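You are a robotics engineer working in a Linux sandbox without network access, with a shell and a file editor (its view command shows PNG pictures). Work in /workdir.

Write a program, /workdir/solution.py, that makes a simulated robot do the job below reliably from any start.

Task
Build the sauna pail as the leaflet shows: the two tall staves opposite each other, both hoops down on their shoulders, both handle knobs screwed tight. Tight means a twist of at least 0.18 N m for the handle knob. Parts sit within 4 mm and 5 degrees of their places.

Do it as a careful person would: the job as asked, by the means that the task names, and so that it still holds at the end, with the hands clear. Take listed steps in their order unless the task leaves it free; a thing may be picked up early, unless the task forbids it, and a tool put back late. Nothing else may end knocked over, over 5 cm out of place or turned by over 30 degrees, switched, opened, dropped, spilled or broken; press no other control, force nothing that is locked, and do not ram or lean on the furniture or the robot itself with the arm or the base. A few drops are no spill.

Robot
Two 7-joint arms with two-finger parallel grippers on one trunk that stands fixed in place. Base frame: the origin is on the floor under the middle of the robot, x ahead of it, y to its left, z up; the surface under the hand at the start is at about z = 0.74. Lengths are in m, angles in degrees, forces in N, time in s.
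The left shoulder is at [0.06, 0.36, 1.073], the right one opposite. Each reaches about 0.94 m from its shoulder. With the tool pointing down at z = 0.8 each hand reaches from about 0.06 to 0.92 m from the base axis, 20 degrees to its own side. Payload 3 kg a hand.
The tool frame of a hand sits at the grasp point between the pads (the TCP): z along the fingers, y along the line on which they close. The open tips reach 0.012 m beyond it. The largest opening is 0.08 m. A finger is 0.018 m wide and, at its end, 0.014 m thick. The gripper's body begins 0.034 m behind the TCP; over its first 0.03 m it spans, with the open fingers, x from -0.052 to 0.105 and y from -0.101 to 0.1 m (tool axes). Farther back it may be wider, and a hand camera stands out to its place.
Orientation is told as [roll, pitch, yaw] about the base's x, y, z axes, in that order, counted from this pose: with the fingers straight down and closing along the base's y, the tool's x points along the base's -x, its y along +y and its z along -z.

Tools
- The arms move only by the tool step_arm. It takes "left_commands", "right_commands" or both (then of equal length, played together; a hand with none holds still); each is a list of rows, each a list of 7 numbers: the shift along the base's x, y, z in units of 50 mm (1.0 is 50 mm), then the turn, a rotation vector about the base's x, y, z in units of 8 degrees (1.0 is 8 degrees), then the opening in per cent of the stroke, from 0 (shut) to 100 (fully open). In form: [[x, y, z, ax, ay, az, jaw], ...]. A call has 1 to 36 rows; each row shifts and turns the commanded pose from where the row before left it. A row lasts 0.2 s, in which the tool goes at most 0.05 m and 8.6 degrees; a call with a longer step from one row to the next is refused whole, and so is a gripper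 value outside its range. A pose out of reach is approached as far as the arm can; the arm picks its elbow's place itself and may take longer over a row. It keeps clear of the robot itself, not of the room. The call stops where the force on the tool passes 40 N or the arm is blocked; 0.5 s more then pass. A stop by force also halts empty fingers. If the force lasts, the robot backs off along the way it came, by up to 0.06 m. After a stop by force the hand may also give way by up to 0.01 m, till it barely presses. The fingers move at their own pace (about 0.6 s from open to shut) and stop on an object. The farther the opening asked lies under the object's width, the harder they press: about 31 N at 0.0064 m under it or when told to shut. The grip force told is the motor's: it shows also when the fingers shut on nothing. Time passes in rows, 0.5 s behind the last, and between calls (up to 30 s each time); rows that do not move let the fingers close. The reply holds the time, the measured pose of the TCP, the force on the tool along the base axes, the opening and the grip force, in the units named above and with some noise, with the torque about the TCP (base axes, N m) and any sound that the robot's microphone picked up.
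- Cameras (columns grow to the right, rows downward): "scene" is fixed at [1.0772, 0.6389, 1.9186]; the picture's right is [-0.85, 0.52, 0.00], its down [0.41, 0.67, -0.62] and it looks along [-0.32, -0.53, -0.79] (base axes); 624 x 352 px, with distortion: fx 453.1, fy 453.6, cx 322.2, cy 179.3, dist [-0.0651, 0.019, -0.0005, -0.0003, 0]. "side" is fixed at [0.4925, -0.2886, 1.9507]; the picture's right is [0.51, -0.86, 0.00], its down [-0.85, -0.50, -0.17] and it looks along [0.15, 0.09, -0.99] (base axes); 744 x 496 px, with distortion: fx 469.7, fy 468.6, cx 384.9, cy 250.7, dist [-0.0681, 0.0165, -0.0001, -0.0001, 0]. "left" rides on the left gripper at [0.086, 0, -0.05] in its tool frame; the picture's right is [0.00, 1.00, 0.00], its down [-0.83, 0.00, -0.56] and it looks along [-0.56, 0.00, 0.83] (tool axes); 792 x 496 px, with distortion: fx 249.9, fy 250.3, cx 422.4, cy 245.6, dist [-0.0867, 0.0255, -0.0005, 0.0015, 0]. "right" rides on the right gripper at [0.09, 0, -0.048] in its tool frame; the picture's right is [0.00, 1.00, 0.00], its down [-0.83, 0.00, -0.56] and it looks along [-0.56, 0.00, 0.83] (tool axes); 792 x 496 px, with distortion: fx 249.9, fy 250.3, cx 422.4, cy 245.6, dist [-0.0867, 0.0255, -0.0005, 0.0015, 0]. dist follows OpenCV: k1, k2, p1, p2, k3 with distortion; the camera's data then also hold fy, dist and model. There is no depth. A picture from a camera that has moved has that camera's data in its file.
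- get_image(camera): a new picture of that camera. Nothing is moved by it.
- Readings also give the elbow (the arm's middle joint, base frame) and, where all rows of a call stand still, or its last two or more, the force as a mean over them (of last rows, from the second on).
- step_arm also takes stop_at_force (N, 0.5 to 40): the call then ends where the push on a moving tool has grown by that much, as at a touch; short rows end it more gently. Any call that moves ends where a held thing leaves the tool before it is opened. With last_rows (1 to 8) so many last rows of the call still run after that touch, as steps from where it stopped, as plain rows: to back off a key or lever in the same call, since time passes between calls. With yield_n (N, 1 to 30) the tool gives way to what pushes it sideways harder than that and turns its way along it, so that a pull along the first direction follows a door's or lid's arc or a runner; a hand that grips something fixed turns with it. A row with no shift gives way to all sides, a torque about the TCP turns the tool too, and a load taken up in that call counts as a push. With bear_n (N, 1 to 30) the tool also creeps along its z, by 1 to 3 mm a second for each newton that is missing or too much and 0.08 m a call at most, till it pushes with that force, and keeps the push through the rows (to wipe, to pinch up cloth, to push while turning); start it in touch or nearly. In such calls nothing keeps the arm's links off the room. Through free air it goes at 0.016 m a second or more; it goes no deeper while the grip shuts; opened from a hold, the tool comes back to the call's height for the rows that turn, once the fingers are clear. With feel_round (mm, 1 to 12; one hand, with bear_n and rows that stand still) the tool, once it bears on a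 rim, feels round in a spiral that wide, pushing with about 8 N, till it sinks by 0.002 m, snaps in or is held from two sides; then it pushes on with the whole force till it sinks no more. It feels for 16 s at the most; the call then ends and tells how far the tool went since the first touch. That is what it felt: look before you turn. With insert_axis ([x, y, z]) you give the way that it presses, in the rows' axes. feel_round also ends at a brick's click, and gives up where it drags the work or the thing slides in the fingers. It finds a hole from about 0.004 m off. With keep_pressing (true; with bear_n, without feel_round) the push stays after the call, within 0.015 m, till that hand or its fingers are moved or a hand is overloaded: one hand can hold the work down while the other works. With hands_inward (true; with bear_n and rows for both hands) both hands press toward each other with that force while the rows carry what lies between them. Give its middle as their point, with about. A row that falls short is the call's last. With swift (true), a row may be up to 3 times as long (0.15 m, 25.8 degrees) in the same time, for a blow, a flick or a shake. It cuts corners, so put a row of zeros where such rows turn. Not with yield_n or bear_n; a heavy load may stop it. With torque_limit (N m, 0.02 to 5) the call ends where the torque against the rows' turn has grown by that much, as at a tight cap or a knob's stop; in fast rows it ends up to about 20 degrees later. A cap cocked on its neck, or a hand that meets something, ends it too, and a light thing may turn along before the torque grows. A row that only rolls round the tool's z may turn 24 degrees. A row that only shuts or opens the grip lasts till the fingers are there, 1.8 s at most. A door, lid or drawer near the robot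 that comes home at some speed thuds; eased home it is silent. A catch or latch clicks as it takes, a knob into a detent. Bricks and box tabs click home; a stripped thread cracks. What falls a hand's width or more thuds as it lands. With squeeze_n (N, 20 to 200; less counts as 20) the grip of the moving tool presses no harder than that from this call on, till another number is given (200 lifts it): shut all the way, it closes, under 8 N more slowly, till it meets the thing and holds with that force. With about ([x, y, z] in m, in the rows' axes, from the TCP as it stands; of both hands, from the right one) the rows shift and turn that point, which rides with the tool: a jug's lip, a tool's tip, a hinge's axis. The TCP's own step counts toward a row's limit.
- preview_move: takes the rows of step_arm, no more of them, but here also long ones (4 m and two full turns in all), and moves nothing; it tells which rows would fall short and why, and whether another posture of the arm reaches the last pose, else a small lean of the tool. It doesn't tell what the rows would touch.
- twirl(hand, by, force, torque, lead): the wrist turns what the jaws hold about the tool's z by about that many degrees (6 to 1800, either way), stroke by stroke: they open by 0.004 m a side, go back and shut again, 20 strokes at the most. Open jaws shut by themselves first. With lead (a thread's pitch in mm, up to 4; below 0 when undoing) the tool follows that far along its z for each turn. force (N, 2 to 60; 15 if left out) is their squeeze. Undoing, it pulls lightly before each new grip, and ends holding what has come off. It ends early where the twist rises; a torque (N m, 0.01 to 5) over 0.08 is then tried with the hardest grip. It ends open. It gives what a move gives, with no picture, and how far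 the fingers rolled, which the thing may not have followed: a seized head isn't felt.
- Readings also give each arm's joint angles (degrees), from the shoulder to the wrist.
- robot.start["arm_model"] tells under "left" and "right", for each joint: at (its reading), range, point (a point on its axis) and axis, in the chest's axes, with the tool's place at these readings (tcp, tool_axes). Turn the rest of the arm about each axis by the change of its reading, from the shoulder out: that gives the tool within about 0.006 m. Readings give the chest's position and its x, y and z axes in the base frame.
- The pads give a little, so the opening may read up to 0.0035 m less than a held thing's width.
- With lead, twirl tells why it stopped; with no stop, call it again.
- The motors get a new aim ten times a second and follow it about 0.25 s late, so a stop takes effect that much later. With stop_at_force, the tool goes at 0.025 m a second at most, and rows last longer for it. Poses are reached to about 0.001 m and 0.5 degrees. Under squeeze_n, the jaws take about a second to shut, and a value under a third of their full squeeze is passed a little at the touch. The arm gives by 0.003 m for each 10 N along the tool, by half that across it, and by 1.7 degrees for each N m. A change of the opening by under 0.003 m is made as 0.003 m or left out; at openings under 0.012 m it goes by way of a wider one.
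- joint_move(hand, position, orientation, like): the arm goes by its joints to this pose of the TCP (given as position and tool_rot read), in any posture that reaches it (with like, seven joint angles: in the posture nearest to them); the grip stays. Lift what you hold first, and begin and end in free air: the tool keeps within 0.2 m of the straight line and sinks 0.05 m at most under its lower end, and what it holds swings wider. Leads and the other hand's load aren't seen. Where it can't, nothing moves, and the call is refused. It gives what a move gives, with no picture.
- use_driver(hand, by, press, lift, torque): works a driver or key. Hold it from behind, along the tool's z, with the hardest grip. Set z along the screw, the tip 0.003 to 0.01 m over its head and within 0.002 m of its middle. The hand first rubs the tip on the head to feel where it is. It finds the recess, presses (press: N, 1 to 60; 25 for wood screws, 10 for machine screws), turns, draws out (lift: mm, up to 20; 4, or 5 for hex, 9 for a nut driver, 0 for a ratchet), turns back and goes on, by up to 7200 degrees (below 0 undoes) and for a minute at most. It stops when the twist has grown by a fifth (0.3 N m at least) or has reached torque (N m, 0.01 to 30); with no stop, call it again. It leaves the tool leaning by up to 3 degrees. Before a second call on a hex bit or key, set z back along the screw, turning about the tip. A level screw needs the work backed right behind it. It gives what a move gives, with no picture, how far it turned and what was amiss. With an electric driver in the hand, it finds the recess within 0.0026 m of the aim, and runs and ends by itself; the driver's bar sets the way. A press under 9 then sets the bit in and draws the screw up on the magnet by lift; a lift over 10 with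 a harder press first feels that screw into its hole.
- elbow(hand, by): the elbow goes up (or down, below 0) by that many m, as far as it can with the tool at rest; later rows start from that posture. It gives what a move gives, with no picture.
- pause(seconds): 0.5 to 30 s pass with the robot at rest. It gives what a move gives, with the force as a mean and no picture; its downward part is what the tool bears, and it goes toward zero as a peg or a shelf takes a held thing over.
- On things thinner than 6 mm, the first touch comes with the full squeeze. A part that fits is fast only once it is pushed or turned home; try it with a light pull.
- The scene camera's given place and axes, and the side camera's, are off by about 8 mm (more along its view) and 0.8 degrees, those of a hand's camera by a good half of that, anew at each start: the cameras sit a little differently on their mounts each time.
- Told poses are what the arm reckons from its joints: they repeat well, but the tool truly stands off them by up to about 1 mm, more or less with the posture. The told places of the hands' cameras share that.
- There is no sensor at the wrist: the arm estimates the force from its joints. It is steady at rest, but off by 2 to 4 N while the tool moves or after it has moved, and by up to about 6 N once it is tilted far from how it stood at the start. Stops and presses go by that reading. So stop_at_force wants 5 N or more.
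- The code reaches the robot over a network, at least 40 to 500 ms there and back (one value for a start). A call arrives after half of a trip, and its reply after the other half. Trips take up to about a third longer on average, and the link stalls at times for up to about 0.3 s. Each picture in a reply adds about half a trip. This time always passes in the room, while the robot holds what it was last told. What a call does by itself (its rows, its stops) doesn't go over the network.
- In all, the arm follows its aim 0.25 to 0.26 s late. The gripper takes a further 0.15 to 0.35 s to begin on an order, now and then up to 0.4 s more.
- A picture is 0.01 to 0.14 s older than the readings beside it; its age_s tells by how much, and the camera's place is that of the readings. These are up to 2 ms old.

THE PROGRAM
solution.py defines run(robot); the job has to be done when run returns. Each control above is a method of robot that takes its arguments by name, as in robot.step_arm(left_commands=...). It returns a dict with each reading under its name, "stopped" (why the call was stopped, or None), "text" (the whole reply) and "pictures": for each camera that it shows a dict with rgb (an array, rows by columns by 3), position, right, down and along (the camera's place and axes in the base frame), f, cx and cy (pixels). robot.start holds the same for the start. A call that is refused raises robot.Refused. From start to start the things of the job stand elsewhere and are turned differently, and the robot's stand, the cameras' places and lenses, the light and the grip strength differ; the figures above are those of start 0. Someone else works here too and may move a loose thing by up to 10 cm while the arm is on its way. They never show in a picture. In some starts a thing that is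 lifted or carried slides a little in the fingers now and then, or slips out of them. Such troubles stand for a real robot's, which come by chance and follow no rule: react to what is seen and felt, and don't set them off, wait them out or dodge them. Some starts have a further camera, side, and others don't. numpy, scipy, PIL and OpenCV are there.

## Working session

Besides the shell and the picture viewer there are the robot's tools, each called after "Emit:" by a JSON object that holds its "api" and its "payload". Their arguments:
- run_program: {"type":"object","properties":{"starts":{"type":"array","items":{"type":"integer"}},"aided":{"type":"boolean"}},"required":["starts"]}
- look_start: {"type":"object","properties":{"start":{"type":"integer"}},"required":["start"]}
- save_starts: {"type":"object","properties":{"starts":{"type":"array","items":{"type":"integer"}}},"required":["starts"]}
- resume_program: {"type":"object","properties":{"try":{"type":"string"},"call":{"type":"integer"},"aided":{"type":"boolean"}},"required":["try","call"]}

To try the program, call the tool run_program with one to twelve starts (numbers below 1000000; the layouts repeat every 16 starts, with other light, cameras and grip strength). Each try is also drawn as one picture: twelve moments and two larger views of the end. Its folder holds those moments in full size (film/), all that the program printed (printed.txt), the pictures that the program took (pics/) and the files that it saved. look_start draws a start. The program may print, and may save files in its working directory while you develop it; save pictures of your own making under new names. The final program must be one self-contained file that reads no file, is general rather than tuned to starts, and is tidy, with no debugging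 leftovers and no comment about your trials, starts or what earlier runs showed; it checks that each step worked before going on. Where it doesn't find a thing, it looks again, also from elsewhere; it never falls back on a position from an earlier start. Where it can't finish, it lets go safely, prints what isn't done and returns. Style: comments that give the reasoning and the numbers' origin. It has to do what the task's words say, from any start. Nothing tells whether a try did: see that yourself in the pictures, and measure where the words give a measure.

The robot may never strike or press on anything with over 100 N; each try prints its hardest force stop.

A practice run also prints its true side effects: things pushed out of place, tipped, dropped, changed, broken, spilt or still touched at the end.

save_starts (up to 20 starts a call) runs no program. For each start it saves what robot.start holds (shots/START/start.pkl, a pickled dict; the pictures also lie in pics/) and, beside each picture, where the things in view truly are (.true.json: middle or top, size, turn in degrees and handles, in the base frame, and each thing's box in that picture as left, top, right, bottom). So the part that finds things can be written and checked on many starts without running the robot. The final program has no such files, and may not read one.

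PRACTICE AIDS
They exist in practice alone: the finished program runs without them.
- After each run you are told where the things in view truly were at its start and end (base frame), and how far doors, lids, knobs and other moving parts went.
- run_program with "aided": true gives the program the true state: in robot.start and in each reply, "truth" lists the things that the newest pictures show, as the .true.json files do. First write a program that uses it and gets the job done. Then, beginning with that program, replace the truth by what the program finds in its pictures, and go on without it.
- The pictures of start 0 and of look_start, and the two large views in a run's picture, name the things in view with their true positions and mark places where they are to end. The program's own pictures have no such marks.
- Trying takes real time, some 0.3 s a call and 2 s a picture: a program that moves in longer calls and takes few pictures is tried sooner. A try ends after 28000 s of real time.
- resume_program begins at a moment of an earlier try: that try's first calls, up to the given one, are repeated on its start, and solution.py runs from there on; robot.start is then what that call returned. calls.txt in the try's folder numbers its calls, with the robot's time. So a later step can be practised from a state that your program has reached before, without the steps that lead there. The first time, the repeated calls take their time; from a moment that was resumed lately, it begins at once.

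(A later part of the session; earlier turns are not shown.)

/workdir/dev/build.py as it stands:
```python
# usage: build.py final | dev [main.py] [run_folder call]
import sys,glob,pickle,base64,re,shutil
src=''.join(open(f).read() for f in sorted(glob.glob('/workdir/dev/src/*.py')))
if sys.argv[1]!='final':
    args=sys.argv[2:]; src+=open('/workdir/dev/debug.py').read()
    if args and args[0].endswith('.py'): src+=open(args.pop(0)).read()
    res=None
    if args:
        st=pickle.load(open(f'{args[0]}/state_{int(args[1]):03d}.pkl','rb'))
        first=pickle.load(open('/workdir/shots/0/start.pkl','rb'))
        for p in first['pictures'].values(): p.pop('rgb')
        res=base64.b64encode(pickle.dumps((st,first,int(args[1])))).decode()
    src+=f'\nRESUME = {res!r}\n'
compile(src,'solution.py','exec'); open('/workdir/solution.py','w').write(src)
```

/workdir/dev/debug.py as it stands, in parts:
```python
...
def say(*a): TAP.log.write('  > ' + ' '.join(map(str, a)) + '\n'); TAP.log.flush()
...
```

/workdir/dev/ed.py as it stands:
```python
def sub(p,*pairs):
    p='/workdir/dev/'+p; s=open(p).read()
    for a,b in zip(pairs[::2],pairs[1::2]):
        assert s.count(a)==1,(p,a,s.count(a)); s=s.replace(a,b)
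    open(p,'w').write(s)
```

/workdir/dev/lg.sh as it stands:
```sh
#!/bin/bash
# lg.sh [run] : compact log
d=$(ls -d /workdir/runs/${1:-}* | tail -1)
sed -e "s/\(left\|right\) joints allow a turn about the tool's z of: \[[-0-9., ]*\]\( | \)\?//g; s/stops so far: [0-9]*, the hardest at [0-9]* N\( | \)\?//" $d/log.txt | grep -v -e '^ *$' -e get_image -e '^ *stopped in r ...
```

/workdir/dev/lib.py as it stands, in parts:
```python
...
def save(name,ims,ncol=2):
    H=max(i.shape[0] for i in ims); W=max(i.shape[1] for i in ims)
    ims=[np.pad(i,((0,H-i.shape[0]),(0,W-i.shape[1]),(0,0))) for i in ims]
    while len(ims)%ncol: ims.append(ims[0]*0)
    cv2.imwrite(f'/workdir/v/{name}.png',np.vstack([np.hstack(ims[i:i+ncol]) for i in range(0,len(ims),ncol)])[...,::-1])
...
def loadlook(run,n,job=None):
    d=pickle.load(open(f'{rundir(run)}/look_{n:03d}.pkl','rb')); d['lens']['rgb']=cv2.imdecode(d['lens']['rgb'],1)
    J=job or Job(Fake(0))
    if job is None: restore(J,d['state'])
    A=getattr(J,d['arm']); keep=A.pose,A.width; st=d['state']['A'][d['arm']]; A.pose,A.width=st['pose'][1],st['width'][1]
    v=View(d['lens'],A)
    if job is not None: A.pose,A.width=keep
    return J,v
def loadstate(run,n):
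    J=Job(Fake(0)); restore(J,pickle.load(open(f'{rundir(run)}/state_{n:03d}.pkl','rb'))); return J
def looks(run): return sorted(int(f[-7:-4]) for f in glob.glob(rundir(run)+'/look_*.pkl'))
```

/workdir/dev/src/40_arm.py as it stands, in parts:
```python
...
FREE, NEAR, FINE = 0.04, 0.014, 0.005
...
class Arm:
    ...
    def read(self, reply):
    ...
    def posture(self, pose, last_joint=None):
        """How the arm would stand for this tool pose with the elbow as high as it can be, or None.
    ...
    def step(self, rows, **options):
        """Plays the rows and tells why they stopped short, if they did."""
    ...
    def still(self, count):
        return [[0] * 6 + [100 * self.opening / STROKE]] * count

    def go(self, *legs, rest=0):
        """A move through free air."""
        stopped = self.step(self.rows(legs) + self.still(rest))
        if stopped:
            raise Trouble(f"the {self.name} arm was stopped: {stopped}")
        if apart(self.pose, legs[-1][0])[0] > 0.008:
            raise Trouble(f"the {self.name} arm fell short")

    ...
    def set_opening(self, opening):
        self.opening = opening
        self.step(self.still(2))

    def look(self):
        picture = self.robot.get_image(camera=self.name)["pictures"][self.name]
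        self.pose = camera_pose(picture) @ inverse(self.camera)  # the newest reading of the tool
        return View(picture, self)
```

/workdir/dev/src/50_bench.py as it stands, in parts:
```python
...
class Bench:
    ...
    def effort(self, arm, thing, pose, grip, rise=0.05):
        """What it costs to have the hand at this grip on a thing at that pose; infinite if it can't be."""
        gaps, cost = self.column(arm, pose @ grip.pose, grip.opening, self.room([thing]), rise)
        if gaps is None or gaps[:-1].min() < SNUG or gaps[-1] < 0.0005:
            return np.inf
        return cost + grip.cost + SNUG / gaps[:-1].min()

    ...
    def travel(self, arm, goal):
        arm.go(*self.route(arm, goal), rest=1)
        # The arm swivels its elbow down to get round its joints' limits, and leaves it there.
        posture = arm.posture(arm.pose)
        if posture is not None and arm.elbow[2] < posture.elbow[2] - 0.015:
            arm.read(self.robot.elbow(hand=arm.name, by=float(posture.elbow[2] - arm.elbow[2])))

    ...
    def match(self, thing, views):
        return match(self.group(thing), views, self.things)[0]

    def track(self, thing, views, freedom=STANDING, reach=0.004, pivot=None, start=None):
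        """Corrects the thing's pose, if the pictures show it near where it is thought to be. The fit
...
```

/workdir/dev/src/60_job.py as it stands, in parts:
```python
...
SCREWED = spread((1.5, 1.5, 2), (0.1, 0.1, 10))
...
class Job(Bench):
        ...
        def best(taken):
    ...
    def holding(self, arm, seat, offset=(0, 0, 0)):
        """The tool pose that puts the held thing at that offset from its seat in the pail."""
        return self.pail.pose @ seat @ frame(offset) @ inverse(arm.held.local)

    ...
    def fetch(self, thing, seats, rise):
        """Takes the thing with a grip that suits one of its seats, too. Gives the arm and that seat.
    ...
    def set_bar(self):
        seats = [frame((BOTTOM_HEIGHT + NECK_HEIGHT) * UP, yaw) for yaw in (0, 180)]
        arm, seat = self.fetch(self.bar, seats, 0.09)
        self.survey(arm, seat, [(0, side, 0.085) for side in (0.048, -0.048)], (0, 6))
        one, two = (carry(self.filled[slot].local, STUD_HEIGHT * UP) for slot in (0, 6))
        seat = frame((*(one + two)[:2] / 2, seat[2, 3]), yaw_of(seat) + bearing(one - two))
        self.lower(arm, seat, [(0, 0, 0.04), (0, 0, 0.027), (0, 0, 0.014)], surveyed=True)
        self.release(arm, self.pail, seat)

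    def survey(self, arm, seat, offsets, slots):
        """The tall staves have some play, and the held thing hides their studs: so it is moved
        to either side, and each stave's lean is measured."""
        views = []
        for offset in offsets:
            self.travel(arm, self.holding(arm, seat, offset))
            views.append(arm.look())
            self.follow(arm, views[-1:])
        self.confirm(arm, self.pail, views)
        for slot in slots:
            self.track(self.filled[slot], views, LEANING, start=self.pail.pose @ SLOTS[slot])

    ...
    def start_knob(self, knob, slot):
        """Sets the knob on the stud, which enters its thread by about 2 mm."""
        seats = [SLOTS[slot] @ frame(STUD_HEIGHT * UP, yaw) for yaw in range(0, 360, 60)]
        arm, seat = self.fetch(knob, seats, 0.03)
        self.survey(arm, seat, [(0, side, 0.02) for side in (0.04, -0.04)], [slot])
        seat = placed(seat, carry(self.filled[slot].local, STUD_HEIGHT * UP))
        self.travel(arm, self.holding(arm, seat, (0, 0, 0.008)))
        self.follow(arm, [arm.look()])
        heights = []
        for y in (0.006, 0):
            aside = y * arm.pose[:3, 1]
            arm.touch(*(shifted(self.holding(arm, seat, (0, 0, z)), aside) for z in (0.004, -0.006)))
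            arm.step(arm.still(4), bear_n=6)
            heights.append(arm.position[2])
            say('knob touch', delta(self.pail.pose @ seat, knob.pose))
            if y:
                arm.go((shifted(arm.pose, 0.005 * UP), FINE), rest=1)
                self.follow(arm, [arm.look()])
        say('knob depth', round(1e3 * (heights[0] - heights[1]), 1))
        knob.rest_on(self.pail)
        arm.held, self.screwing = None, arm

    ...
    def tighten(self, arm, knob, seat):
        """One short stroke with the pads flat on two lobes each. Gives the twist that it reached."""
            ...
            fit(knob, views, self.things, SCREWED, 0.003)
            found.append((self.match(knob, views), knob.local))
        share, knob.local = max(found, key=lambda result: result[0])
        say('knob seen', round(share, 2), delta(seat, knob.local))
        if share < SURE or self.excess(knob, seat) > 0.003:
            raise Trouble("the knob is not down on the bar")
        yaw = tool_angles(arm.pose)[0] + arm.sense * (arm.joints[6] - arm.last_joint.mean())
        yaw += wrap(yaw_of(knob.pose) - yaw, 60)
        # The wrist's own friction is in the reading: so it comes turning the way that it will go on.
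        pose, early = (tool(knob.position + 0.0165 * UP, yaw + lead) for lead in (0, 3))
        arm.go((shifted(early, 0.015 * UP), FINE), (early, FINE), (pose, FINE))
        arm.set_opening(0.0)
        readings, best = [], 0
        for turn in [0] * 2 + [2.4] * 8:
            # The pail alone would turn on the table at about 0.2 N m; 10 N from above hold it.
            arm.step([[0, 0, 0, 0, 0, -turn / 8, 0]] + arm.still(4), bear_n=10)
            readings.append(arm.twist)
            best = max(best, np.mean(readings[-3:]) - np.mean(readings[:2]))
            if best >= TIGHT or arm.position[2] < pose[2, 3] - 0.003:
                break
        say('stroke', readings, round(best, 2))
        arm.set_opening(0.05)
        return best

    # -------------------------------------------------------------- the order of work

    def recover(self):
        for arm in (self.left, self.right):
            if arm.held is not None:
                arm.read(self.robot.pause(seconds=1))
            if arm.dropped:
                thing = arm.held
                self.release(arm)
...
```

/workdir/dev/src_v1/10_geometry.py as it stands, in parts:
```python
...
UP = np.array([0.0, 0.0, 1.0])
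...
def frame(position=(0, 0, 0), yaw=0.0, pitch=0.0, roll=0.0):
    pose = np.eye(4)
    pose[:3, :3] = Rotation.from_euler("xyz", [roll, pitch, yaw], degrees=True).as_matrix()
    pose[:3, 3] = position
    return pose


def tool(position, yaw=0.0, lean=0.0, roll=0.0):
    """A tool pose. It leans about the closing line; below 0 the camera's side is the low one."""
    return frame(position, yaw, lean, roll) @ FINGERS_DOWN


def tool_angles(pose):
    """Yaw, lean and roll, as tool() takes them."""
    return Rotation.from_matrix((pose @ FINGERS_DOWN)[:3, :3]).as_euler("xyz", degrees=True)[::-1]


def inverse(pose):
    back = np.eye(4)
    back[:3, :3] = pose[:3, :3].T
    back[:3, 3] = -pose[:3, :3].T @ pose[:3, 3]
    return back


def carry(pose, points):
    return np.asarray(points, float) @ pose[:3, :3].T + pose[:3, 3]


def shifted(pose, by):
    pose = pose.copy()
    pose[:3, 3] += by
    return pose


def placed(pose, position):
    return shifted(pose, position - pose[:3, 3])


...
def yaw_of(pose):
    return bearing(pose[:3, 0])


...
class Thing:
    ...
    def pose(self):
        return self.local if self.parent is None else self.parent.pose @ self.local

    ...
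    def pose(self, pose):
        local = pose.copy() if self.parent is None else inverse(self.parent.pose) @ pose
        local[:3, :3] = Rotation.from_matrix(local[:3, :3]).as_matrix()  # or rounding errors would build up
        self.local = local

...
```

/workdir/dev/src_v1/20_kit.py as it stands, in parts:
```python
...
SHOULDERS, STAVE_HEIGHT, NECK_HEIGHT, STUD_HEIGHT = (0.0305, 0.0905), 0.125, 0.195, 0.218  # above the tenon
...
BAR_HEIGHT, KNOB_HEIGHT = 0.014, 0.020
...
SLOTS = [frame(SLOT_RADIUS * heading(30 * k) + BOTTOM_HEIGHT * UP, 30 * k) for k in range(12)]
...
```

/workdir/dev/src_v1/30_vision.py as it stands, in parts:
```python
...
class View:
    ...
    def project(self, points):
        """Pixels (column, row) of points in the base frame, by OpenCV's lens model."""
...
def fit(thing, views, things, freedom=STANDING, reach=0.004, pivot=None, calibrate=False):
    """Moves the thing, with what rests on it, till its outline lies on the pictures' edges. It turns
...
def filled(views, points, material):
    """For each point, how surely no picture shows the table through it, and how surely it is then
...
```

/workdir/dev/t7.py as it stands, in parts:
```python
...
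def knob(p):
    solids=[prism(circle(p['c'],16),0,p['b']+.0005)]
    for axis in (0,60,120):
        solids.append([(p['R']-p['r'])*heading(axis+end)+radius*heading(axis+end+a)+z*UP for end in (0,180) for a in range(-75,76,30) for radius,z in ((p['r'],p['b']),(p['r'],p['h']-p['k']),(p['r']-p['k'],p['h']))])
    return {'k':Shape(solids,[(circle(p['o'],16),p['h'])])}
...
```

```bash
cd /workdir; grep -A1 -e '^#28[4-7] ' runs/024_start4/log.txt | cut -c1-400; cat > /tmp/t.py <<'EOF'
exec(open('dev/lib.py').read())
J=loadstate(24,333); R=J.right; K=R.held
seats = [SLOTS[0] @ frame(STUD_HEIGHT * UP, yaw) for yaw in range(0, 360, 60)]
for s in seats:
    print(round(yaw_of(s)), J.effort(R,K,J.pail.pose@s,R.grip,0.03))
    for off in [(0,0,0),(0,.04,.02),(0,-.04,.02),(.04,0,.02),(-.04,0,.02)]:
        p=J.holding(R,s,off); po=R.posture(p); print('   ',off,np.round(p[:3,3],3),po and (po.last_joint,round(po.swivel),round(po.stretch,3)))
EOF
python /tmp/t.py
```

```text
#284 t=881.9 step_arm right rows=5 {'bear_n': 10} p=[0.6658, -0.2395, 0.9924] r=[-0.1, 0.0, 58.0] F=[-2.0, 0.2, 10.2] M=[-0.07, -0.11, 0.18] w=0.0288 g=21.3 q=[2, 17, 10, 109, -3, 55, -44] stop=None
    right joints allow a turn about the tool's z of: [170.0, -170.0] | stops so far: 1, the hardest at 40 N
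#285 t=883.5 step_arm right rows=5 {'bear_n': 10} p=[0.6657, -0.2398, 0.9923] r=[-0.1, -0.1, 55.8] F=[-3.1, 0.1, 10.7] M=[-0.1, -0.15, 0.15] w=0.0288 g=21.4 q=[2, 17, 10, 109, -3, 55, -42] stop=None
    right joints allow a turn about the tool's z of: [170.0, -170.0] | stops so far: 1, the hardest at 40 N
--
#286 t=885.3 step_arm right rows=2 {} p=[0.6655, -0.2399, 0.9923] r=[-0.1, -0.1, 55.9] F=[-1.0, 1.1, 0.2] M=[-0.18, -0.32, 0.01] w=0.0498 g=0.0 q=[2, 16, 10, 109, -3, 55, -42] stop=None
    right joints allow a turn about the tool's z of: [170.0, -170.0] | stops so far: 1, the hardest at 40 N
#287 t=887.0 step_arm right rows=6 {} p=[0.665, -0.2392, 1.0024] r=[-0.1, -0.1, 55.4] F=[0.3, 0.6, -1.2] M=[-0.15, -0.26, 0.06] w=0.0498 g=0.0 q=[2, 16, 10, 108, -3, 56, -42] stop=None
    right joints allow a turn about the tool's z of: [160.0, -170.0] | stops so far: 1, the hardest at 40 N
0 1.2147734794242504
    (0, 0, 0) [ 0.82  -0.194  1.001] (np.float64(-64.0), 0, np.float64(0.703))
    (0, 0.04, 0.02) [ 0.809 -0.155  1.021] (np.float64(-60.0), 3, np.float64(0.706))
    (0, -0.04, 0.02) [ 0.831 -0.232  1.021] (np.float64(-66.0), 2, np.float64(0.711))
    (0.04, 0, 0.02) [ 0.858 -0.183  1.021] None
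    (-0.04, 0, 0.02) [ 0.781 -0.205  1.021] (np.float64(-64.0), 0, np.float64(0.668))
60 1.2147734794242504
    (0, 0, 0) [ 0.82  -0.194  1.001] (np.float64(-124.0), 0, np.float64(0.703))
    (0, 0.04, 0.02) [ 0.781 -0.184  1.021] (np.float64(-122.0), 1, np.float64(0.672))
    (0, -0.04, 0.02) [ 0.859 -0.203  1.021] None
    (0.04, 0, 0.02) [ 0.829 -0.155  1.021] None
    (-0.04, 0, 0.02) [ 0.81  -0.233  1.021] (np.float64(-126.0), 1, np.float64(0.691))
120 1.2147734794242504
    (0, 0, 0) [ 0.82  -0.194  1.001] (np.float64(-184.0), 0, np.float64(0.703))
    (0, 0.04, 0.02) [ 0.792 -0.223  1.021] (np.float64(-186.0), 1, np.float64(0.675))
    (0, -0.04, 0.02) [ 0.848 -0.165  1.021] None
    (0.04, 0, 0.02) [ 0.791 -0.166  1.021] (np.float64(-182.0), 2, np.float64(0.686))
    (-0.04, 0, 0.02) [ 0.849 -0.222  1.021] None
180 1.270454517456015
    (0, 0, 0) [ 0.82  -0.194  1.001] (np.float64(114.0), 6, np.float64(0.703))
    (0, 0.04, 0.02) [ 0.831 -0.232  1.021] (np.float64(114.0), 2, np.float64(0.711))
    (0, -0.04, 0.02) [ 0.809 -0.155  1.021] (np.float64(114.0), 15, np.float64(0.706))
    (0.04, 0, 0.02) [ 0.781 -0.205  1.021] (np.float64(114.0), 4, np.float64(0.668))
    (-0.04, 0, 0.02) [ 0.858 -0.183  1.021] None
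-120 1.2147734794242504
    (0, 0, 0) [ 0.82  -0.194  1.001] (np.float64(56.0), 0, np.float64(0.703))
    (0, 0.04, 0.02) [ 0.859 -0.203  1.021] None
    (0, -0.04, 0.02) [ 0.781 -0.184  1.021] (np.float64(58.0), 1, np.float64(0.672))
    (0.04, 0, 0.02) [ 0.81  -0.233  1.021] (np.float64(54.0), 1, np.float64(0.691))
    (-0.04, 0, 0.02) [ 0.829 -0.155  1.021] None
-60 1.2147734794242495
    (0, 0, 0) [ 0.82  -0.194  1.001] (np.float64(-4.0), 0, np.float64(0.703))
    (0, 0.04, 0.02) [ 0.848 -0.165  1.021] None
    (0, -0.04, 0.02) [ 0.792 -0.223  1.021] (np.float64(-6.0), 1, np.float64(0.675))
    (0.04, 0, 0.02) [ 0.849 -0.222  1.021] None
    (-0.04, 0, 0.02) [ 0.791 -0.166  1.021] (np.float64(-2.0), 2, np.float64(0.686))
```

```bash
cd /workdir; cat > /tmp/e.py <<'EOF'
exec(open('dev/ed.py').read())
s=open('dev/src/60_job.py').read()
a=s.index("        # The wrist's own friction is in"); b=s.index("    # -------------------------------------------------------------- the order of work")
s=s[:a]+'''        pose = tool(knob.position + 0.0175 * UP, yaw)
        arm.go((shifted(pose, 0.015 * UP), FINE), (pose, FINE))
        arm.set_opening(0.0)
        # The pail alone would turn on the table at about 0.2 N m. Aiming 3 mm lower holds it with 10 N.
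        arm.step([[0, 0, -0.003 / 0.05, 0, 0, 0, 0]] + [[0, 0, 0, 0, 0, -4 / 8, 0]] * 4 + arm.still(2))
        # The reading's error changes whenever the arm moves, but not when just the fingers let go.
        loaded = arm.twist
        arm.set_opening(0.05)
        say('stroke', loaded, arm.twist, round(loaded - arm.twist, 2))
        return loaded - arm.twist

'''+s[b:]
open('dev/src/60_job.py','w').write(s)
sub('src/60_job.py',
'''        self.survey(arm, seat, [(0, side, 0.085) for side in (0.048, -0.048)], (0, 6))
''','''        self.survey(arm, [seat @ frame((0, side, 0.085)) for side in (0.048, -0.048)], (0, 6))
''',
'def survey(self, arm, seat, offsets, slots):','def survey(self, arm, places, slots):',
'''        for offset in offsets:
            self.travel(arm, self.holding(arm, seat, offset))
''','''        for place in places:
            self.travel(arm, self.holding(arm, place))
''',
'''        arm, seat = self.fetch(knob, seats, 0.03)
        self.survey(arm, seat, [(0, side, 0.02) for side in (0.04, -0.04)], [slot])
        seat = placed(seat, carry(self.filled[slot].local, STUD_HEIGHT * UP))
''','''        arm, _ = self.fetch(knob, seats, 0.03)
        turned = frame(STUD_HEIGHT * UP, -tool_angles(arm.grip.pose)[0])  # the camera over the pail's middle
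        self.survey(arm, [SLOTS[slot] @ frame((-0.015, side, 0.02)) @ turned for side in (0.035, -0.035)], [slot])
        seat = placed(SLOTS[slot] @ turned, carry(self.filled[slot].local, STUD_HEIGHT * UP))
''')
EOF
python /tmp/e.py; cat > dev/m7.py <<'EOF'
def MAIN(robot):
    J = Job(robot); R = J.right; K = J.knobs[0]
    R.held = None; K.parent = J.pail; seat = K.local = J.filled[6].local @ frame((NECK_HEIGHT + BAR_HEIGHT) * UP)
    R.opening = 0.05; R.step(R.still(2))
    for k in range(9): J.tighten(R, K, seat)
EOF
python dev/build.py dev dev/m7.py runs/021_start4 277
```

```text
(no output)
```

Emit:
{"api": "resume_program", "payload": {"try": "021_start4", "call": 277}}

```text
start 4: the program ran to its end; ended at 977 s after 55 calls; force stops 0; side effects: none; picture: runs/025_start4/film.png
truly, at the start (base frame, m): pail bottom middle [0.782, -0.209, 0.754], turned -74.0 degrees; tall handle stave middle [0.664, 0.233, 0.866], turned 89.0 degrees; short stave middle [0.595, -0.032, 0.819], turned 89.0 degrees; short stave middle [0.596, 0.021, 0.819], turned 89.0 degrees; short stave middle [0.596, 0.074, 0.819], turned 89.0 degrees; short stave middle [0.597, 0.127, 0.819], turned 89.0 degrees; short stave middle [0.598, 0.18, 0.819], turned 89.0 degrees; tall handle stave middle [0.664, 0.18, 0.866], turned 89.0 degrees; short stave middle [0.598, 0.233, 0.819], turned 89.0 degrees; short stave middle [0.661, -0.032, 0.819], turned 89.0 degrees; short stave middle [0.662, 0.021, 0.819], turned 89.0 degrees; short stave middle [0.662, 0.074, 0.819], turned 89.0 degrees; short stave middle [0.663, 0.127, 0.819], turned 89.0 degrees; wide hoop middle [0.808, 0.086, 0.752], turned -95.0 degrees; narrow hoop middle [0.825, -0.454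, 0.747], turned -91.0 degrees; pail liner middle [0.619, -0.553, 0.809], turned -85.0 degrees
truly, at the end (base frame, m): pail bottom middle [0.742, -0.218, 0.754], turned -74.0 degrees; tall handle stave middle [0.823, -0.195, 0.867], turned -73.0 degrees; short stave middle [0.661, -0.198, 0.82], turned 77.0 degrees; short stave middle [0.8, -0.157, 0.82], turned -44.0 degrees; short stave middle [0.681, -0.159, 0.82], turned 46.0 degrees; short stave middle [0.719, -0.137, 0.82], turned 16.0 degrees; short stave middle [0.762, -0.136, 0.82], turned -14.0 degrees; tall handle stave middle [0.661, -0.241, 0.867], turned 104.0 degrees; short stave middle [0.684, -0.279, 0.82], turned 136.0 degrees; short stave middle [0.824, -0.238, 0.82], turned -103.0 degrees; short stave middle [0.803, -0.276, 0.82], turned -134.0 degrees; short stave middle [0.765, -0.299, 0.82], turned -164.0 degrees; short stave middle [0.721, -0.299, 0.82], turned 166.0 degrees; wide hoop middle [0.742, -0.218, 0.81], turned -75.0 degrees; narrow hoop middle [0.742, -0.219, 0.865], turned -74.0 degrees; pail liner middle [0.741, -0.218, 0.837], turned -38.0 degrees
calls 332 clock 977.3 cpu 6
```

```bash
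cd /workdir; dev/lg.sh 025 | grep -e stroke -e seen -e pail -e rows=7 -e EXC -e ound | cut -c1-150 | head -120
```

```text
 > track pail ok 0.94 n=334 moved [-0.7 0.3 0.4] [0.2 0.2 0.6] -> pail [742.5 -216.8 740.7] yaw 17.0 tilt 0.1
 > knob seen 0.92 [1.3 -0.6 1.2] [0. -0. 9.3]
#283 t=895.0 right rows=7 p=[0.665, -0.2403, 0.9958] r=[-0.3, -0.1, 70.4] F=[0.3, 0.1, 5.2] w=0.0294 g=21.8
 > stroke 0.11 0.03 0.08
 > track pail ok 0.91 n=321 moved [0.2 -0.3 -0.5] [0.2 0. -0.2] -> pail [742.8 -217. 740.2] yaw 16.8 tilt 0.1
 > knob seen 0.94 [0.2 -1. 0.7] [0. -0. -0.1]
#289 t=904.8 right rows=7 p=[0.6652, -0.2394, 0.9943] r=[-0.1, 0.2, 60.7] F=[0.4, 0.6, 4.4] w=0.0288 g=21.2
 > stroke 0.13 -0.02 0.15
#291 t=908.2 right rows=7 p=[0.6643, -0.24, 1.0073] r=[0.4, 0.2, 60.7] F=[-0.7, 0.4, -0.4] w=0.0498 g=0.0
 > track pail ok 0.93 n=318 moved [-0.2 -0.2 -0.2] [-0. 0. -0.1] -> pail [742.6 -217.2 740.] yaw 16.7 tilt 0.1
 > knob seen 0.93 [0.3 -0.8 0.9] [0. 0. -1.5]
#295 t=915.0 right rows=7 p=[0.6657, -0.2395, 0.9946] r=[-0.2, 0.1, 59.5] F=[-0.5, -0.1, 3.5] w=0.0288 g=19.5
 > stroke 0.29 0.06 0.23
#297 t=918.4 right rows=7 p=[0.6651, -0.2398, 1.0077] r=[-0.2, 0.1, 59.0] F=[-0.5, -0.6, 0.6] w=0.0498 g=0.0
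 > track pail ok 0.93 n=318 moved [0.3 -0. 0.1] [-0. -0. -0.1] -> pail [742.9 -217.2 740.2] yaw 16.6 tilt 0.1
 > knob seen 0.91 [0.3 -0.8 0.9] [0. 0. -2.7]
#301 t=925.5 right rows=7 p=[0.6656, -0.2395, 0.9946] r=[-0.1, -0.1, 58.1] F=[-0.9, 0.7, 2.3] w=0.0288 g=21.3
 > stroke 0.29 0.1 0.19
#303 t=928.8 right rows=7 p=[0.665, -0.2395, 1.0074] r=[-0.1, -0.1, 58.1] F=[-1.4, 1.2, -0.3] w=0.0498 g=0.1
 > track pail ok 0.94 n=317 moved [0.1 0.1 -0.2] [0. -0. -0.] -> pail [743. -217. 740.] yaw 16.6 tilt 0.1
 > knob seen 0.94 [0.2 -0.9 0.9] [0. 0. -3.1]
#307 t=935.2 right rows=7 p=[0.6655, -0.2392, 0.9949] r=[-0.2, 0.2, 57.8] F=[-0.3, 1.4, 4.1] w=0.0288 g=21.1
 > stroke 0.26 0.08 0.18
#309 t=938.6 right rows=7 p=[0.6654, -0.2395, 1.0076] r=[-0.2, 0.2, 57.2] F=[-0.5, 0.5, -0.2] w=0.0498 g=0.0
 > track pail ok 0.94 n=320 moved [-0.2 -0.2 0.] [-0. 0. -0.1] -> pail [742.9 -217.3 740.] yaw 16.5 tilt 0.1
 > knob seen 0.91 [0.2 -0.7 1.] [0. -0. -4.1]
#313 t=945.4 right rows=7 p=[0.6653, -0.2395, 0.9951] r=[-0.1, 0.0, 56.7] F=[0.4, 0.8, 3.1] w=0.0288 g=20.8
 > stroke 0.28 0.02 0.26
#315 t=948.8 right rows=7 p=[0.6649, -0.2395, 1.008] r=[0.1, -0.1, 56.4] F=[0.1, 0.1, -0.9] w=0.0498 g=0.0
 > track pail ok 0.94 n=324 moved [0.1 0.2 0.1] [-0. -0. -0.1] -> pail [742.9 -217. 740.1] yaw 16.4 tilt 0.1
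 > knob seen 0.94 [0.3 -0.7 1.1] [0. -0. -5.1]
#319 t=955.4 right rows=7 p=[0.6652, -0.2394, 0.9951] r=[-0.1, -0.1, 55.8] F=[0.3, 0.8, 4.0] w=0.0288 g=21.3
 > stroke 0.21 0.03 0.18
#321 t=958.8 right rows=7 p=[0.6652, -0.2392, 1.0076] r=[-0.1, -0.1, 55.3] F=[-1.6, 0.1, -0.2] w=0.0498 g=0.0
 > track pail ok 0.92 n=326 moved [-0.3 0. -0.1] [0. 0. -0.1] -> pail [742.7 -217.1 740.] yaw 16.3 tilt 0.1
 > knob seen 0.9 [0.2 -0.7 1.] [0. -0. -5.9]
#325 t=965.9 right rows=7 p=[0.6646, -0.24, 0.9952] r=[-0.2, 0.0, 54.8] F=[0.1, 1.1, 4.0] w=0.0288 g=19.7
 > stroke 0.33 0.06 0.27
#327 t=969.2 right rows=7 p=[0.6642, -0.2391, 1.0081] r=[0.0, 0.5, 54.7] F=[-1.2, 0.9, -0.6] w=0.0498 g=0.2
 > track pail ok 0.93 n=327 moved [0.3 -0.4 0.] [-0. -0. -0.] -> pail [743. -217.3 740.] yaw 16.2 tilt 0.0
 > knob seen 0.92 [0.2 -0.8 1.] [0. 0. -6.3]
#331 t=975.9 right rows=7 p=[0.6654, -0.2395, 0.9945] r=[-0.1, -0.4, 54.3] F=[-0.4, 0.5, 4.5] w=0.0288 g=20.4
 > stroke 0.24 0.05 0.19
```

```bash
cd /workdir; cat > /tmp/e.py <<'EOF'
exec(open('dev/ed.py').read())
sub('src/60_job.py','0.0175 * UP','0.016 * UP',
"arm.step([[0, 0, -0.003 / 0.05, 0, 0, 0, 0]] + [[0, 0, 0, 0, 0, -4 / 8, 0]] * 4 + arm.still(2))",
"arm.step([[0, 0, -0.004 / 0.05, 0, 0, 0, 0]] + [[0, 0, 0, 0, 0, -0.7 / 8, 0]] * 16 + arm.still(2))")
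EOF
python /tmp/e.py; python dev/build.py dev dev/m7.py runs/021_start4 277
```

```text
(no output)
```

Emit:
{"api": "resume_program", "payload": {"try": "021_start4", "call": 277}}

```text
start 4: the program ran to its end; ended at 1001 s after 55 calls; force stops 0; side effects: none; picture: runs/026_start4/film.png
truly, at the start (base frame, m): pail bottom middle [0.782, -0.209, 0.754], turned -74.0 degrees; tall handle stave middle [0.664, 0.233, 0.866], turned 89.0 degrees; short stave middle [0.595, -0.032, 0.819], turned 89.0 degrees; short stave middle [0.596, 0.021, 0.819], turned 89.0 degrees; short stave middle [0.596, 0.074, 0.819], turned 89.0 degrees; short stave middle [0.597, 0.127, 0.819], turned 89.0 degrees; short stave middle [0.598, 0.18, 0.819], turned 89.0 degrees; tall handle stave middle [0.664, 0.18, 0.866], turned 89.0 degrees; short stave middle [0.598, 0.233, 0.819], turned 89.0 degrees; short stave middle [0.661, -0.032, 0.819], turned 89.0 degrees; short stave middle [0.662, 0.021, 0.819], turned 89.0 degrees; short stave middle [0.662, 0.074, 0.819], turned 89.0 degrees; short stave middle [0.663, 0.127, 0.819], turned 89.0 degrees; wide hoop middle [0.808, 0.086, 0.752], turned -95.0 degrees; narrow hoop middle [0.825, -0.454, 0.747], turned -91.0 degrees; pail liner middle [0.619, -0.553, 0.809], turned -85.0 degrees
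truly, at the end (base frame, m): pail bottom middle [0.742, -0.218, 0.754], turned -74.0 degrees; tall handle stave middle [0.823, -0.195, 0.867], turned -74.0 degrees; short stave middle [0.661, -0.197, 0.82], turned 76.0 degrees; short stave middle [0.8, -0.157, 0.82], turned -44.0 degrees; short stave middle [0.681, -0.159, 0.82], turned 46.0 degrees; short stave middle [0.719, -0.137, 0.82], turned 16.0 degrees; short stave middle [0.763, -0.136, 0.82], turned -14.0 degrees; tall handle stave middle [0.661, -0.24, 0.867], turned 104.0 degrees; short stave middle [0.684, -0.279, 0.82], turned 136.0 degrees; short stave middle [0.824, -0.238, 0.82], turned -104.0 degrees; short stave middle [0.803, -0.276, 0.82], turned -134.0 degrees; short stave middle [0.765, -0.299, 0.82], turned -164.0 degrees; short stave middle [0.721, -0.299, 0.82], turned 166.0 degrees; wide hoop middle [0.742, -0.218, 0.81], turned -75.0 degrees; narrow hoop middle [0.742, -0.218, 0.865], turned -74.0 degrees; pail liner middle [0.741, -0.217, 0.837], turned -38.0 degrees
calls 332 clock 1000.8 cpu 6
```

```bash
cd /workdir; dev/lg.sh 026 | grep -e stroke -e seen -e pail -e rows=19 -e EXC -e ound | sed 's/.*-> pail/pail/' | cut -c1-150 | head -120
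```

```text
pail [742.5 -216.8 740.7] yaw 17.0 tilt 0.1
 > knob seen 0.92 [1.3 -0.6 1.2] [0. -0. 9.3]
#283 t=897.6 right rows=19 p=[0.6644, -0.2398, 0.9941] r=[-0.4, -0.1, 75.4] F=[0.4, -0.3, 7.0] w=0.0295 g=21.0
 > stroke 0.22 0.13 0.09
pail [743.2 -216.9 740.4] yaw 16.7 tilt 0.1
 > knob seen 0.94 [0.4 -0.8 0.9] [-0. -0. 2.2]
#289 t=910.0 right rows=19 p=[0.6648, -0.24, 0.9929] r=[0.0, 0.0, 67.9] F=[0.3, 1.0, 4.3] w=0.0293 g=21.3
 > stroke 0.12 0.05 0.07
pail [742.9 -217.3 740.2] yaw 16.6 tilt 0.1
 > knob seen 0.94 [0.1 -1. 0.6] [0. -0. 59.3]
#295 t=922.9 right rows=19 p=[0.6653, -0.2388, 0.9927] r=[0.0, 0.1, 64.4] F=[-0.2, 0.4, 5.7] w=0.029 g=20.5
 > stroke 0.13 0.12 0.01
pail [742.9 -217.1 740.2] yaw 16.4 tilt 0.1
 > knob seen 0.91 [0.3 -0.7 0.9] [0. -0. 58.5]
#301 t=935.8 right rows=19 p=[0.6657, -0.2393, 0.9929] r=[0.1, 0.1, 63.8] F=[-0.1, 1.0, 5.4] w=0.0288 g=20.8
 > stroke 0.13 0.12 0.01
pail [742.9 -217. 740.1] yaw 16.3 tilt 0.1
 > knob seen 0.94 [0.3 -0.7 0.9] [0. -0. -1.7]
#307 t=948.5 right rows=19 p=[0.665, -0.2386, 0.9926] r=[-0.1, 0.1, 63.6] F=[0.4, 0.6, 3.4] w=0.029 g=20.6
 > stroke -0.01 0.05 -0.06
pail [742.8 -217.1 740.2] yaw 16.2 tilt 0.1
 > knob seen 0.94 [0.2 -0.7 0.9] [0. -0. -0.]
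#313 t=961.3 right rows=19 p=[0.6654, -0.2395, 0.9931] r=[-0.2, 0.1, 65.5] F=[-2.0, 0.5, 4.9] w=0.0293 g=21.4
 > stroke 0.05 -0.02 0.07
pail [743. -217.2 740.1] yaw 16.2 tilt 0.0
 > knob seen 0.93 [0. -0.8 0.8] [0. -0. -1.6]
#319 t=973.8 right rows=19 p=[0.6655, -0.2381, 0.993] r=[0.1, 0.3, 63.6] F=[-0.7, -0.1, 4.8] w=0.029 g=21.8
 > stroke -0.02 -0.05 0.03
pail [742.8 -217. 740.2] yaw 16.2 tilt 0.0
 > knob seen 0.91 [0.2 -0.7 0.9] [0. 0. 57.8]
#325 t=986.4 right rows=19 p=[0.6655, -0.2385, 0.9924] r=[-0.1, 0.0, 62.7] F=[-0.5, 0.3, 4.5] w=0.029 g=20.4
 > stroke 0.14 0.12 0.02
pail [742.7 -217. 740.] yaw 16.2 tilt 0.0
 > knob seen 0.94 [-0. -0.8 0.8] [0. -0. -1.4]
#331 t=999.0 right rows=19 p=[0.6654, -0.2388, 0.9931] r=[0.0, -0.2, 63.7] F=[-0.3, 0.5, 5.9] w=0.0291 g=21.1
 > stroke 0.11 0.07 0.04
```

```bash
cd /workdir; grep -e '^#29[2-7] ' -e '^#30[5-9] ' runs/026_start4/log.txt | cut -c1-220; cat > dev/m8.py <<'EOF'
def MAIN(robot):
    J = Job(robot); R = J.right
    R.go((shifted(R.pose, 0.08*UP), FREE))
    pose = tool((0.665, -0.24, 0.995), 75)
    for name, rows in (('fast', [[0,0,0,0,0,-0.5,0]]*4), ('slow', [[0,0,0,0,0,-0.7/8,0]]*16)):
        out = []
        for k in range(5):
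            R.opening = 0.05
            R.go((shifted(pose, 0.015*UP), FREE), (pose, FINE)); a = R.twist
            R.set_opening(0.03); b = R.twist
            R.step([r[:6]+[37.5] for r in [[0,0,-0.02,0,0,0,0]] + rows] + R.still(2)); c = R.twist
            R.set_opening(0.05); d = R.twist
            out.append((a,b,c,d))
        print(name, out)
    for k in range(3):
        R.go((pose, FINE)); out=[R.twist]
        for j in range(9):
            R.step([[0,0,0,0,0,-0.3*(j>1),62.5]] + R.still(4)); out.append(R.twist)
        print(out)
EOF
python dev/build.py dev dev/m8.py
```

```text
#292 get_image {'camera': 'right'}
#293 t=916.6 step_arm right rows=8 {} p=[0.6653, -0.2389, 0.994] r=[0.2, 0.0, 75.5] F=[-0.6, 0.0, 0.3] M=[-0.09, -0.22, 0.02] w=0.0503 g=0.2 q=[0, 17, 12, 109, -4, 55, -62] stop=None
#294 t=918.5 step_arm right rows=2 {} p=[0.6654, -0.239, 0.9941] r=[0.3, 0.0, 75.5] F=[-0.4, -0.3, 0.1] M=[-0.08, -0.21, 0.04] w=0.0295 g=20.6 q=[0, 17, 12, 108, -4, 56, -62] stop=None
#295 t=922.9 step_arm right rows=19 {} p=[0.6653, -0.2388, 0.9927] r=[0.0, 0.1, 64.4] F=[-0.2, 0.4, 5.7] M=[-0.14, -0.28, 0.13] w=0.029 g=20.5 q=[2, 17, 10, 109, -4, 55, -51] stop=None
#296 t=924.5 step_arm right rows=2 {} p=[0.6653, -0.2388, 0.9927] r=[0.0, 0.2, 64.4] F=[-0.7, 0.8, 0.4] M=[-0.13, -0.27, 0.12] w=0.05 g=0.1 q=[2, 17, 10, 109, -4, 55, -51] stop=None
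#297 t=926.5 step_arm right rows=7 {} p=[0.6652, -0.2388, 1.0052] r=[0.0, 0.2, 64.4] F=[-0.6, 1.3, -1.0] M=[-0.28, -0.37, 0.05] w=0.05 g=0.1 q=[2, 16, 10, 108, -4, 57, -51] stop=None
#305 t=942.7 step_arm right rows=9 {} p=[0.6648, -0.2397, 0.9941] r=[0.0, 0.1, 74.7] F=[-2.0, 1.5, 1.2] M=[-0.25, -0.42, 0.15] w=0.0498 g=0.1 q=[1, 16, 11, 109, -4, 55, -61] stop=None
#306 t=944.1 step_arm right rows=2 {} p=[0.6648, -0.2398, 0.994] r=[0.1, 0.1, 74.7] F=[-1.5, 1.3, 1.4] M=[-0.23, -0.36, 0.16] w=0.0295 g=21.7 q=[1, 16, 11, 109, -4, 55, -61] stop=None
#307 t=948.5 step_arm right rows=19 {} p=[0.665, -0.2386, 0.9926] r=[-0.1, 0.1, 63.6] F=[0.4, 0.6, 3.4] M=[-0.31, -0.12, -0.01] w=0.029 g=20.6 q=[2, 16, 10, 109, -4, 55, -50] stop=None
#308 t=949.8 step_arm right rows=2 {} p=[0.6644, -0.2387, 0.9902] r=[-0.1, 0.1, 63.6] F=[-1.5, 0.4, -0.4] M=[-0.17, -0.25, 0.05] w=0.05 g=0.1 q=[2, 17, 10, 109, -4, 55, -50] stop=None
#309 t=951.6 step_arm right rows=6 {} p=[0.6646, -0.2388, 1.0051] r=[-0.1, 0.1, 63.6] F=[-0.4, 0.4, 0.1] M=[-0.06, -0.2, -0.05] w=0.05 g=0.0 q=[2, 16, 10, 108, -3, 56, -50] stop=None
```

Emit:
{"api": "run_program", "payload": {"starts": [4], "aided": true}}

```text
start 4: the program ran to its end; ended at 135 s after 71 calls; force stops 0; side effects: none; picture: runs/027_start4/film.png
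truly, at the start (base frame, m): pail bottom middle [0.782, -0.209, 0.754], turned -74.0 degrees; tall handle stave middle [0.664, 0.233, 0.866], turned 89.0 degrees; short stave middle [0.595, -0.032, 0.819], turned 89.0 degrees; short stave middle [0.596, 0.021, 0.819], turned 89.0 degrees; short stave middle [0.596, 0.074, 0.819], turned 89.0 degrees; short stave middle [0.597, 0.127, 0.819], turned 89.0 degrees; short stave middle [0.598, 0.18, 0.819], turned 89.0 degrees; tall handle stave middle [0.664, 0.18, 0.866], turned 89.0 degrees; short stave middle [0.598, 0.233, 0.819], turned 89.0 degrees; short stave middle [0.661, -0.032, 0.819], turned 89.0 degrees; short stave middle [0.662, 0.021, 0.819], turned 89.0 degrees; short stave middle [0.662, 0.074, 0.819], turned 89.0 degrees; short stave middle [0.663, 0.127, 0.819], turned 89.0 degrees; wide hoop middle [0.808, 0.086, 0.752], turned -95.0 degrees; narrow hoop middle [0.825, -0.454, 0.747], turned -91.0 degrees; pail liner middle [0.619, -0.553, 0.809], turned -85.0 degrees
truly, at the end (base frame, m): pail bottom middle [0.782, -0.209, 0.754], turned -74.0 degrees; tall handle stave middle [0.664, 0.233, 0.866], turned 89.0 degrees; short stave middle [0.595, -0.032, 0.819], turned 89.0 degrees; short stave middle [0.596, 0.021, 0.819], turned 89.0 degrees; short stave middle [0.596, 0.074, 0.819], turned 89.0 degrees; short stave middle [0.597, 0.127, 0.819], turned 89.0 degrees; short stave middle [0.598, 0.18, 0.819], turned 89.0 degrees; tall handle stave middle [0.664, 0.18, 0.866], turned 89.0 degrees; short stave middle [0.598, 0.233, 0.819], turned 89.0 degrees; short stave middle [0.661, -0.032, 0.819], turned 89.0 degrees; short stave middle [0.662, 0.021, 0.819], turned 89.0 degrees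; short stave middle [0.662, 0.074, 0.819], turned 89.0 degrees; short stave middle [0.663, 0.127, 0.819], turned 89.0 degrees; wide hoop middle [0.808, 0.086, 0.752], turned -95.0 degrees; narrow hoop middle [0.825, -0.454, 0.747], turned -91.0 degrees; pail liner middle [0.619, -0.553, 0.809], turned -85.0 degrees
fast [(0.08, 0.1, 0.04, 0.03), (0.05, 0.05, 0.12, 0.11), (0.08, 0.08, 0.14, 0.14), (0.07, 0.09, 0.07, 0.07), (0.18, 0.2, 0.19, 0.21)]
slow [(0.04, 0.04, 0.12, 0.16), (0.21, 0.21, 0.09, 0.1), (0.18, 0.18, -0.03, -0.01), (0.26, 0.27, 0.13, 0.11), (-0.01, -0.03, 0.06, 0.05)]
[0.01, 0.01, 0.01, 0.08, 0.09, 0.06, 0.05, 0.05, 0.03, 0.05]
[0.13, 0.13, 0.13, 0.17, 0.19, 0.16, 0.12, 0.15, 0.11, 0.12]
[0.03, 0.06, 0.05, 0.05, 0.1, 0.16, 0.07, 0.15, 0.16, 0.1]
calls 71 clock 135.3 cpu 1
```

```bash
cd /workdir; cat > /tmp/t.py <<'EOF'
exec(open('dev/lib.py').read())
ims=[]
for run,ns in ((26,looks(26)[1:9:2]),(22,looks(22)[:7:2])):
  for n in ns:
    J,v=loadlook(run,n); K=J.knobs[0]; c=v.project(K.position+0.015*UP).astype(int)
    im=v.lens['rgb'][max(0,c[1]-65):c[1]+65,c[0]-65:c[0]+65].astype(np.float32)
    im=np.clip(255*(im/255)**0.6,0,255).astype(np.uint8)
    im=cv2.resize(im,(390,390),interpolation=cv2.INTER_CUBIC)[::-1,::-1].copy()
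    cv2.putText(im,f'{run}/{n} hand {tool_angles(v.tool)[0]:.0f}',(5,20),0,.6,(255,255,0),2); ims.append(im)
save('k',ims,4)
EOF
python /tmp/t.py
```

```text
(no output)
```

View /workdir/v/k.png

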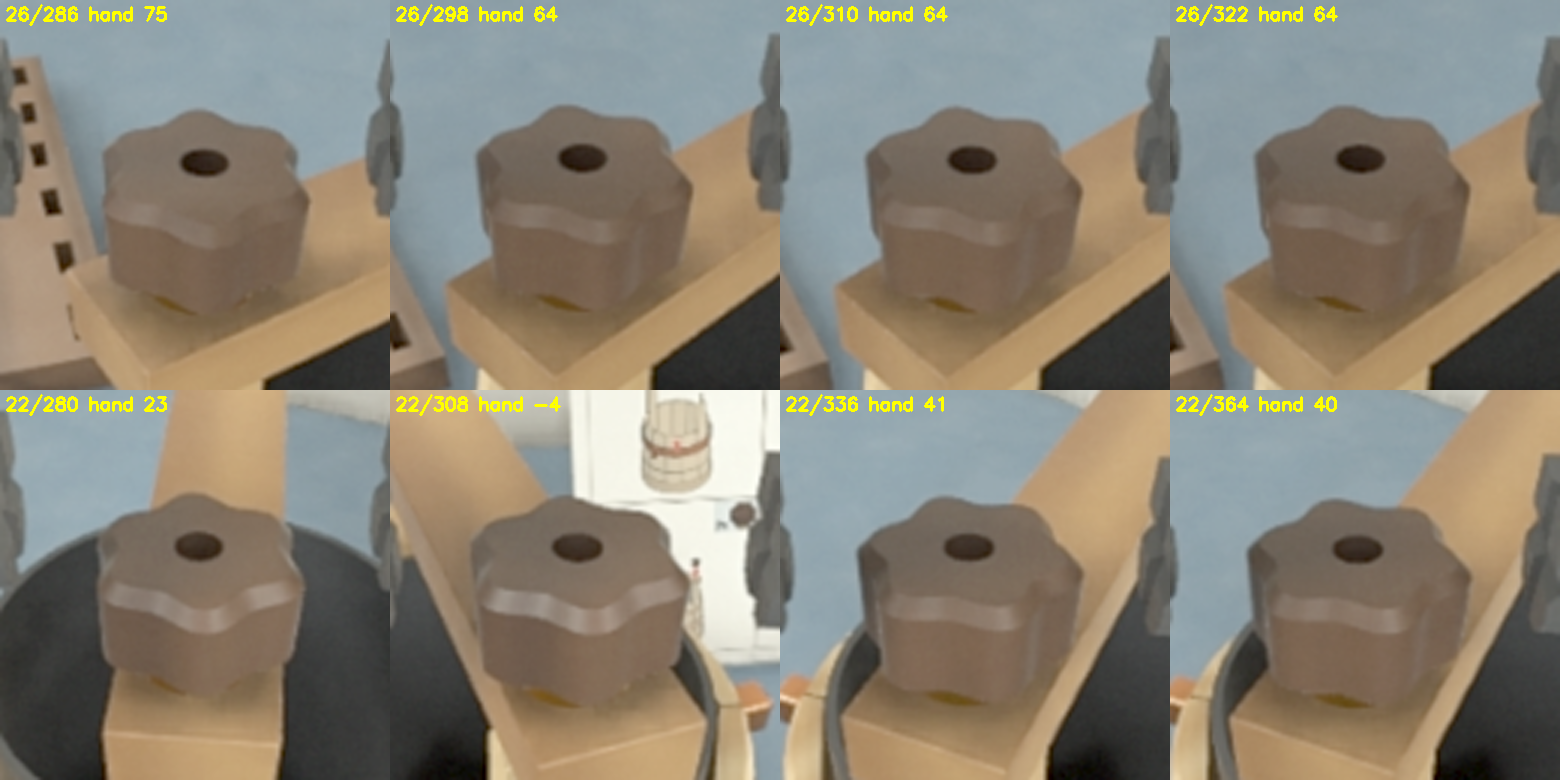

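```bash
cd /workdir; cat > dev/m7.py <<'EOF'
def MAIN(robot):
    J = Job(robot); R = J.right; K = J.knobs[0]
    R.held = None; K.parent = J.pail; seat = K.local = J.filled[6].local @ frame((NECK_HEIGHT + BAR_HEIGHT) * UP)
    R.opening = 0.042; R.step(R.still(2))
    def see(starts):
        v = [R.look()]; J.track(J.pail, v); best = []
        for yaw in starts:
            K.local = seat @ frame(yaw=yaw); fit(K, v, J.things, SCREWED, 0.003); best.append((J.match(K, v), K.local))
        K.local = max(best, key=lambda b: b[0])[1]
        return yaw_of(inverse(seat) @ K.local)
    a = see((0, 20, 40))
    R.go((tool(K.position + 0.014 * UP, 86), FINE))
    for k in range(20):
        R.set_opening(0.0); w = R.width; m0 = R.twist
        R.step([[0, 0, 0, 0, 0, -3 / 8, 0]] * 2 + R.still(1)); m = R.twist; w2 = R.width
        R.set_opening(0.042); a = see([a])
        say('STEP hand %.1f w %.1f %.1f twist %.2f closing %.2f knob %.1f pail %.1f' % (tool_angles(R.pose)[0], w * 1e3, w2 * 1e3, m - R.twist, m0 - last if k else 0, a, yaw_of(J.pail.pose))); last = R.twist
EOF
python dev/build.py dev dev/m7.py runs/021_start4 277
```

```text
(no output)
```

Emit:
{"api": "resume_program", "payload": {"try": "021_start4", "call": 277}}

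```text
start 4: the program ran to its end; ended at 981 s after 83 calls; force stops 0; side effects: none; picture: runs/028_start4/film.png
truly, at the start (base frame, m): pail bottom middle [0.782, -0.209, 0.754], turned -74.0 degrees; tall handle stave middle [0.664, 0.233, 0.866], turned 89.0 degrees; short stave middle [0.595, -0.032, 0.819], turned 89.0 degrees; short stave middle [0.596, 0.021, 0.819], turned 89.0 degrees; short stave middle [0.596, 0.074, 0.819], turned 89.0 degrees; short stave middle [0.597, 0.127, 0.819], turned 89.0 degrees; short stave middle [0.598, 0.18, 0.819], turned 89.0 degrees; tall handle stave middle [0.664, 0.18, 0.866], turned 89.0 degrees; short stave middle [0.598, 0.233, 0.819], turned 89.0 degrees; short stave middle [0.661, -0.032, 0.819], turned 89.0 degrees; short stave middle [0.662, 0.021, 0.819], turned 89.0 degrees; short stave middle [0.662, 0.074, 0.819], turned 89.0 degrees; short stave middle [0.663, 0.127, 0.819], turned 89.0 degrees; wide hoop middle [0.808, 0.086, 0.752], turned -95.0 degrees; narrow hoop middle [0.825, -0.454, 0.747], turned -91.0 degrees; pail liner middle [0.619, -0.553, 0.809], turned -85.0 degrees
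truly, at the end (base frame, m): pail bottom middle [0.746, -0.229, 0.754], turned -84.0 degrees; tall handle stave middle [0.829, -0.221, 0.867], turned -84.0 degrees; short stave middle [0.669, -0.195, 0.82], turned 66.0 degrees; short stave middle [0.814, -0.18, 0.82], turned -54.0 degrees; short stave middle [0.697, -0.161, 0.82], turned 36.0 degrees; short stave middle [0.738, -0.146, 0.82], turned 6.0 degrees; short stave middle [0.78, -0.152, 0.82], turned -24.0 degrees; tall handle stave middle [0.662, -0.238, 0.867], turned 94.0 degrees; short stave middle [0.678, -0.279, 0.82], turned 126.0 degrees; short stave middle [0.823, -0.263, 0.82], turned -113.0 degrees; short stave middle [0.796, -0.297, 0.82], turned -144.0 degrees; short stave middle [0.755, -0.313, 0.82], turned -174.0 degrees; short stave middle [0.711, -0.305, 0.82], turned 156.0 degrees; wide hoop middle [0.746, -0.23, 0.81], turned -85.0 degrees; narrow hoop middle [0.746, -0.23, 0.865], turned -85.0 degrees; pail liner middle [0.745, -0.229, 0.837], turned -48.0 degrees
calls 360 clock 980.8 cpu 11
```

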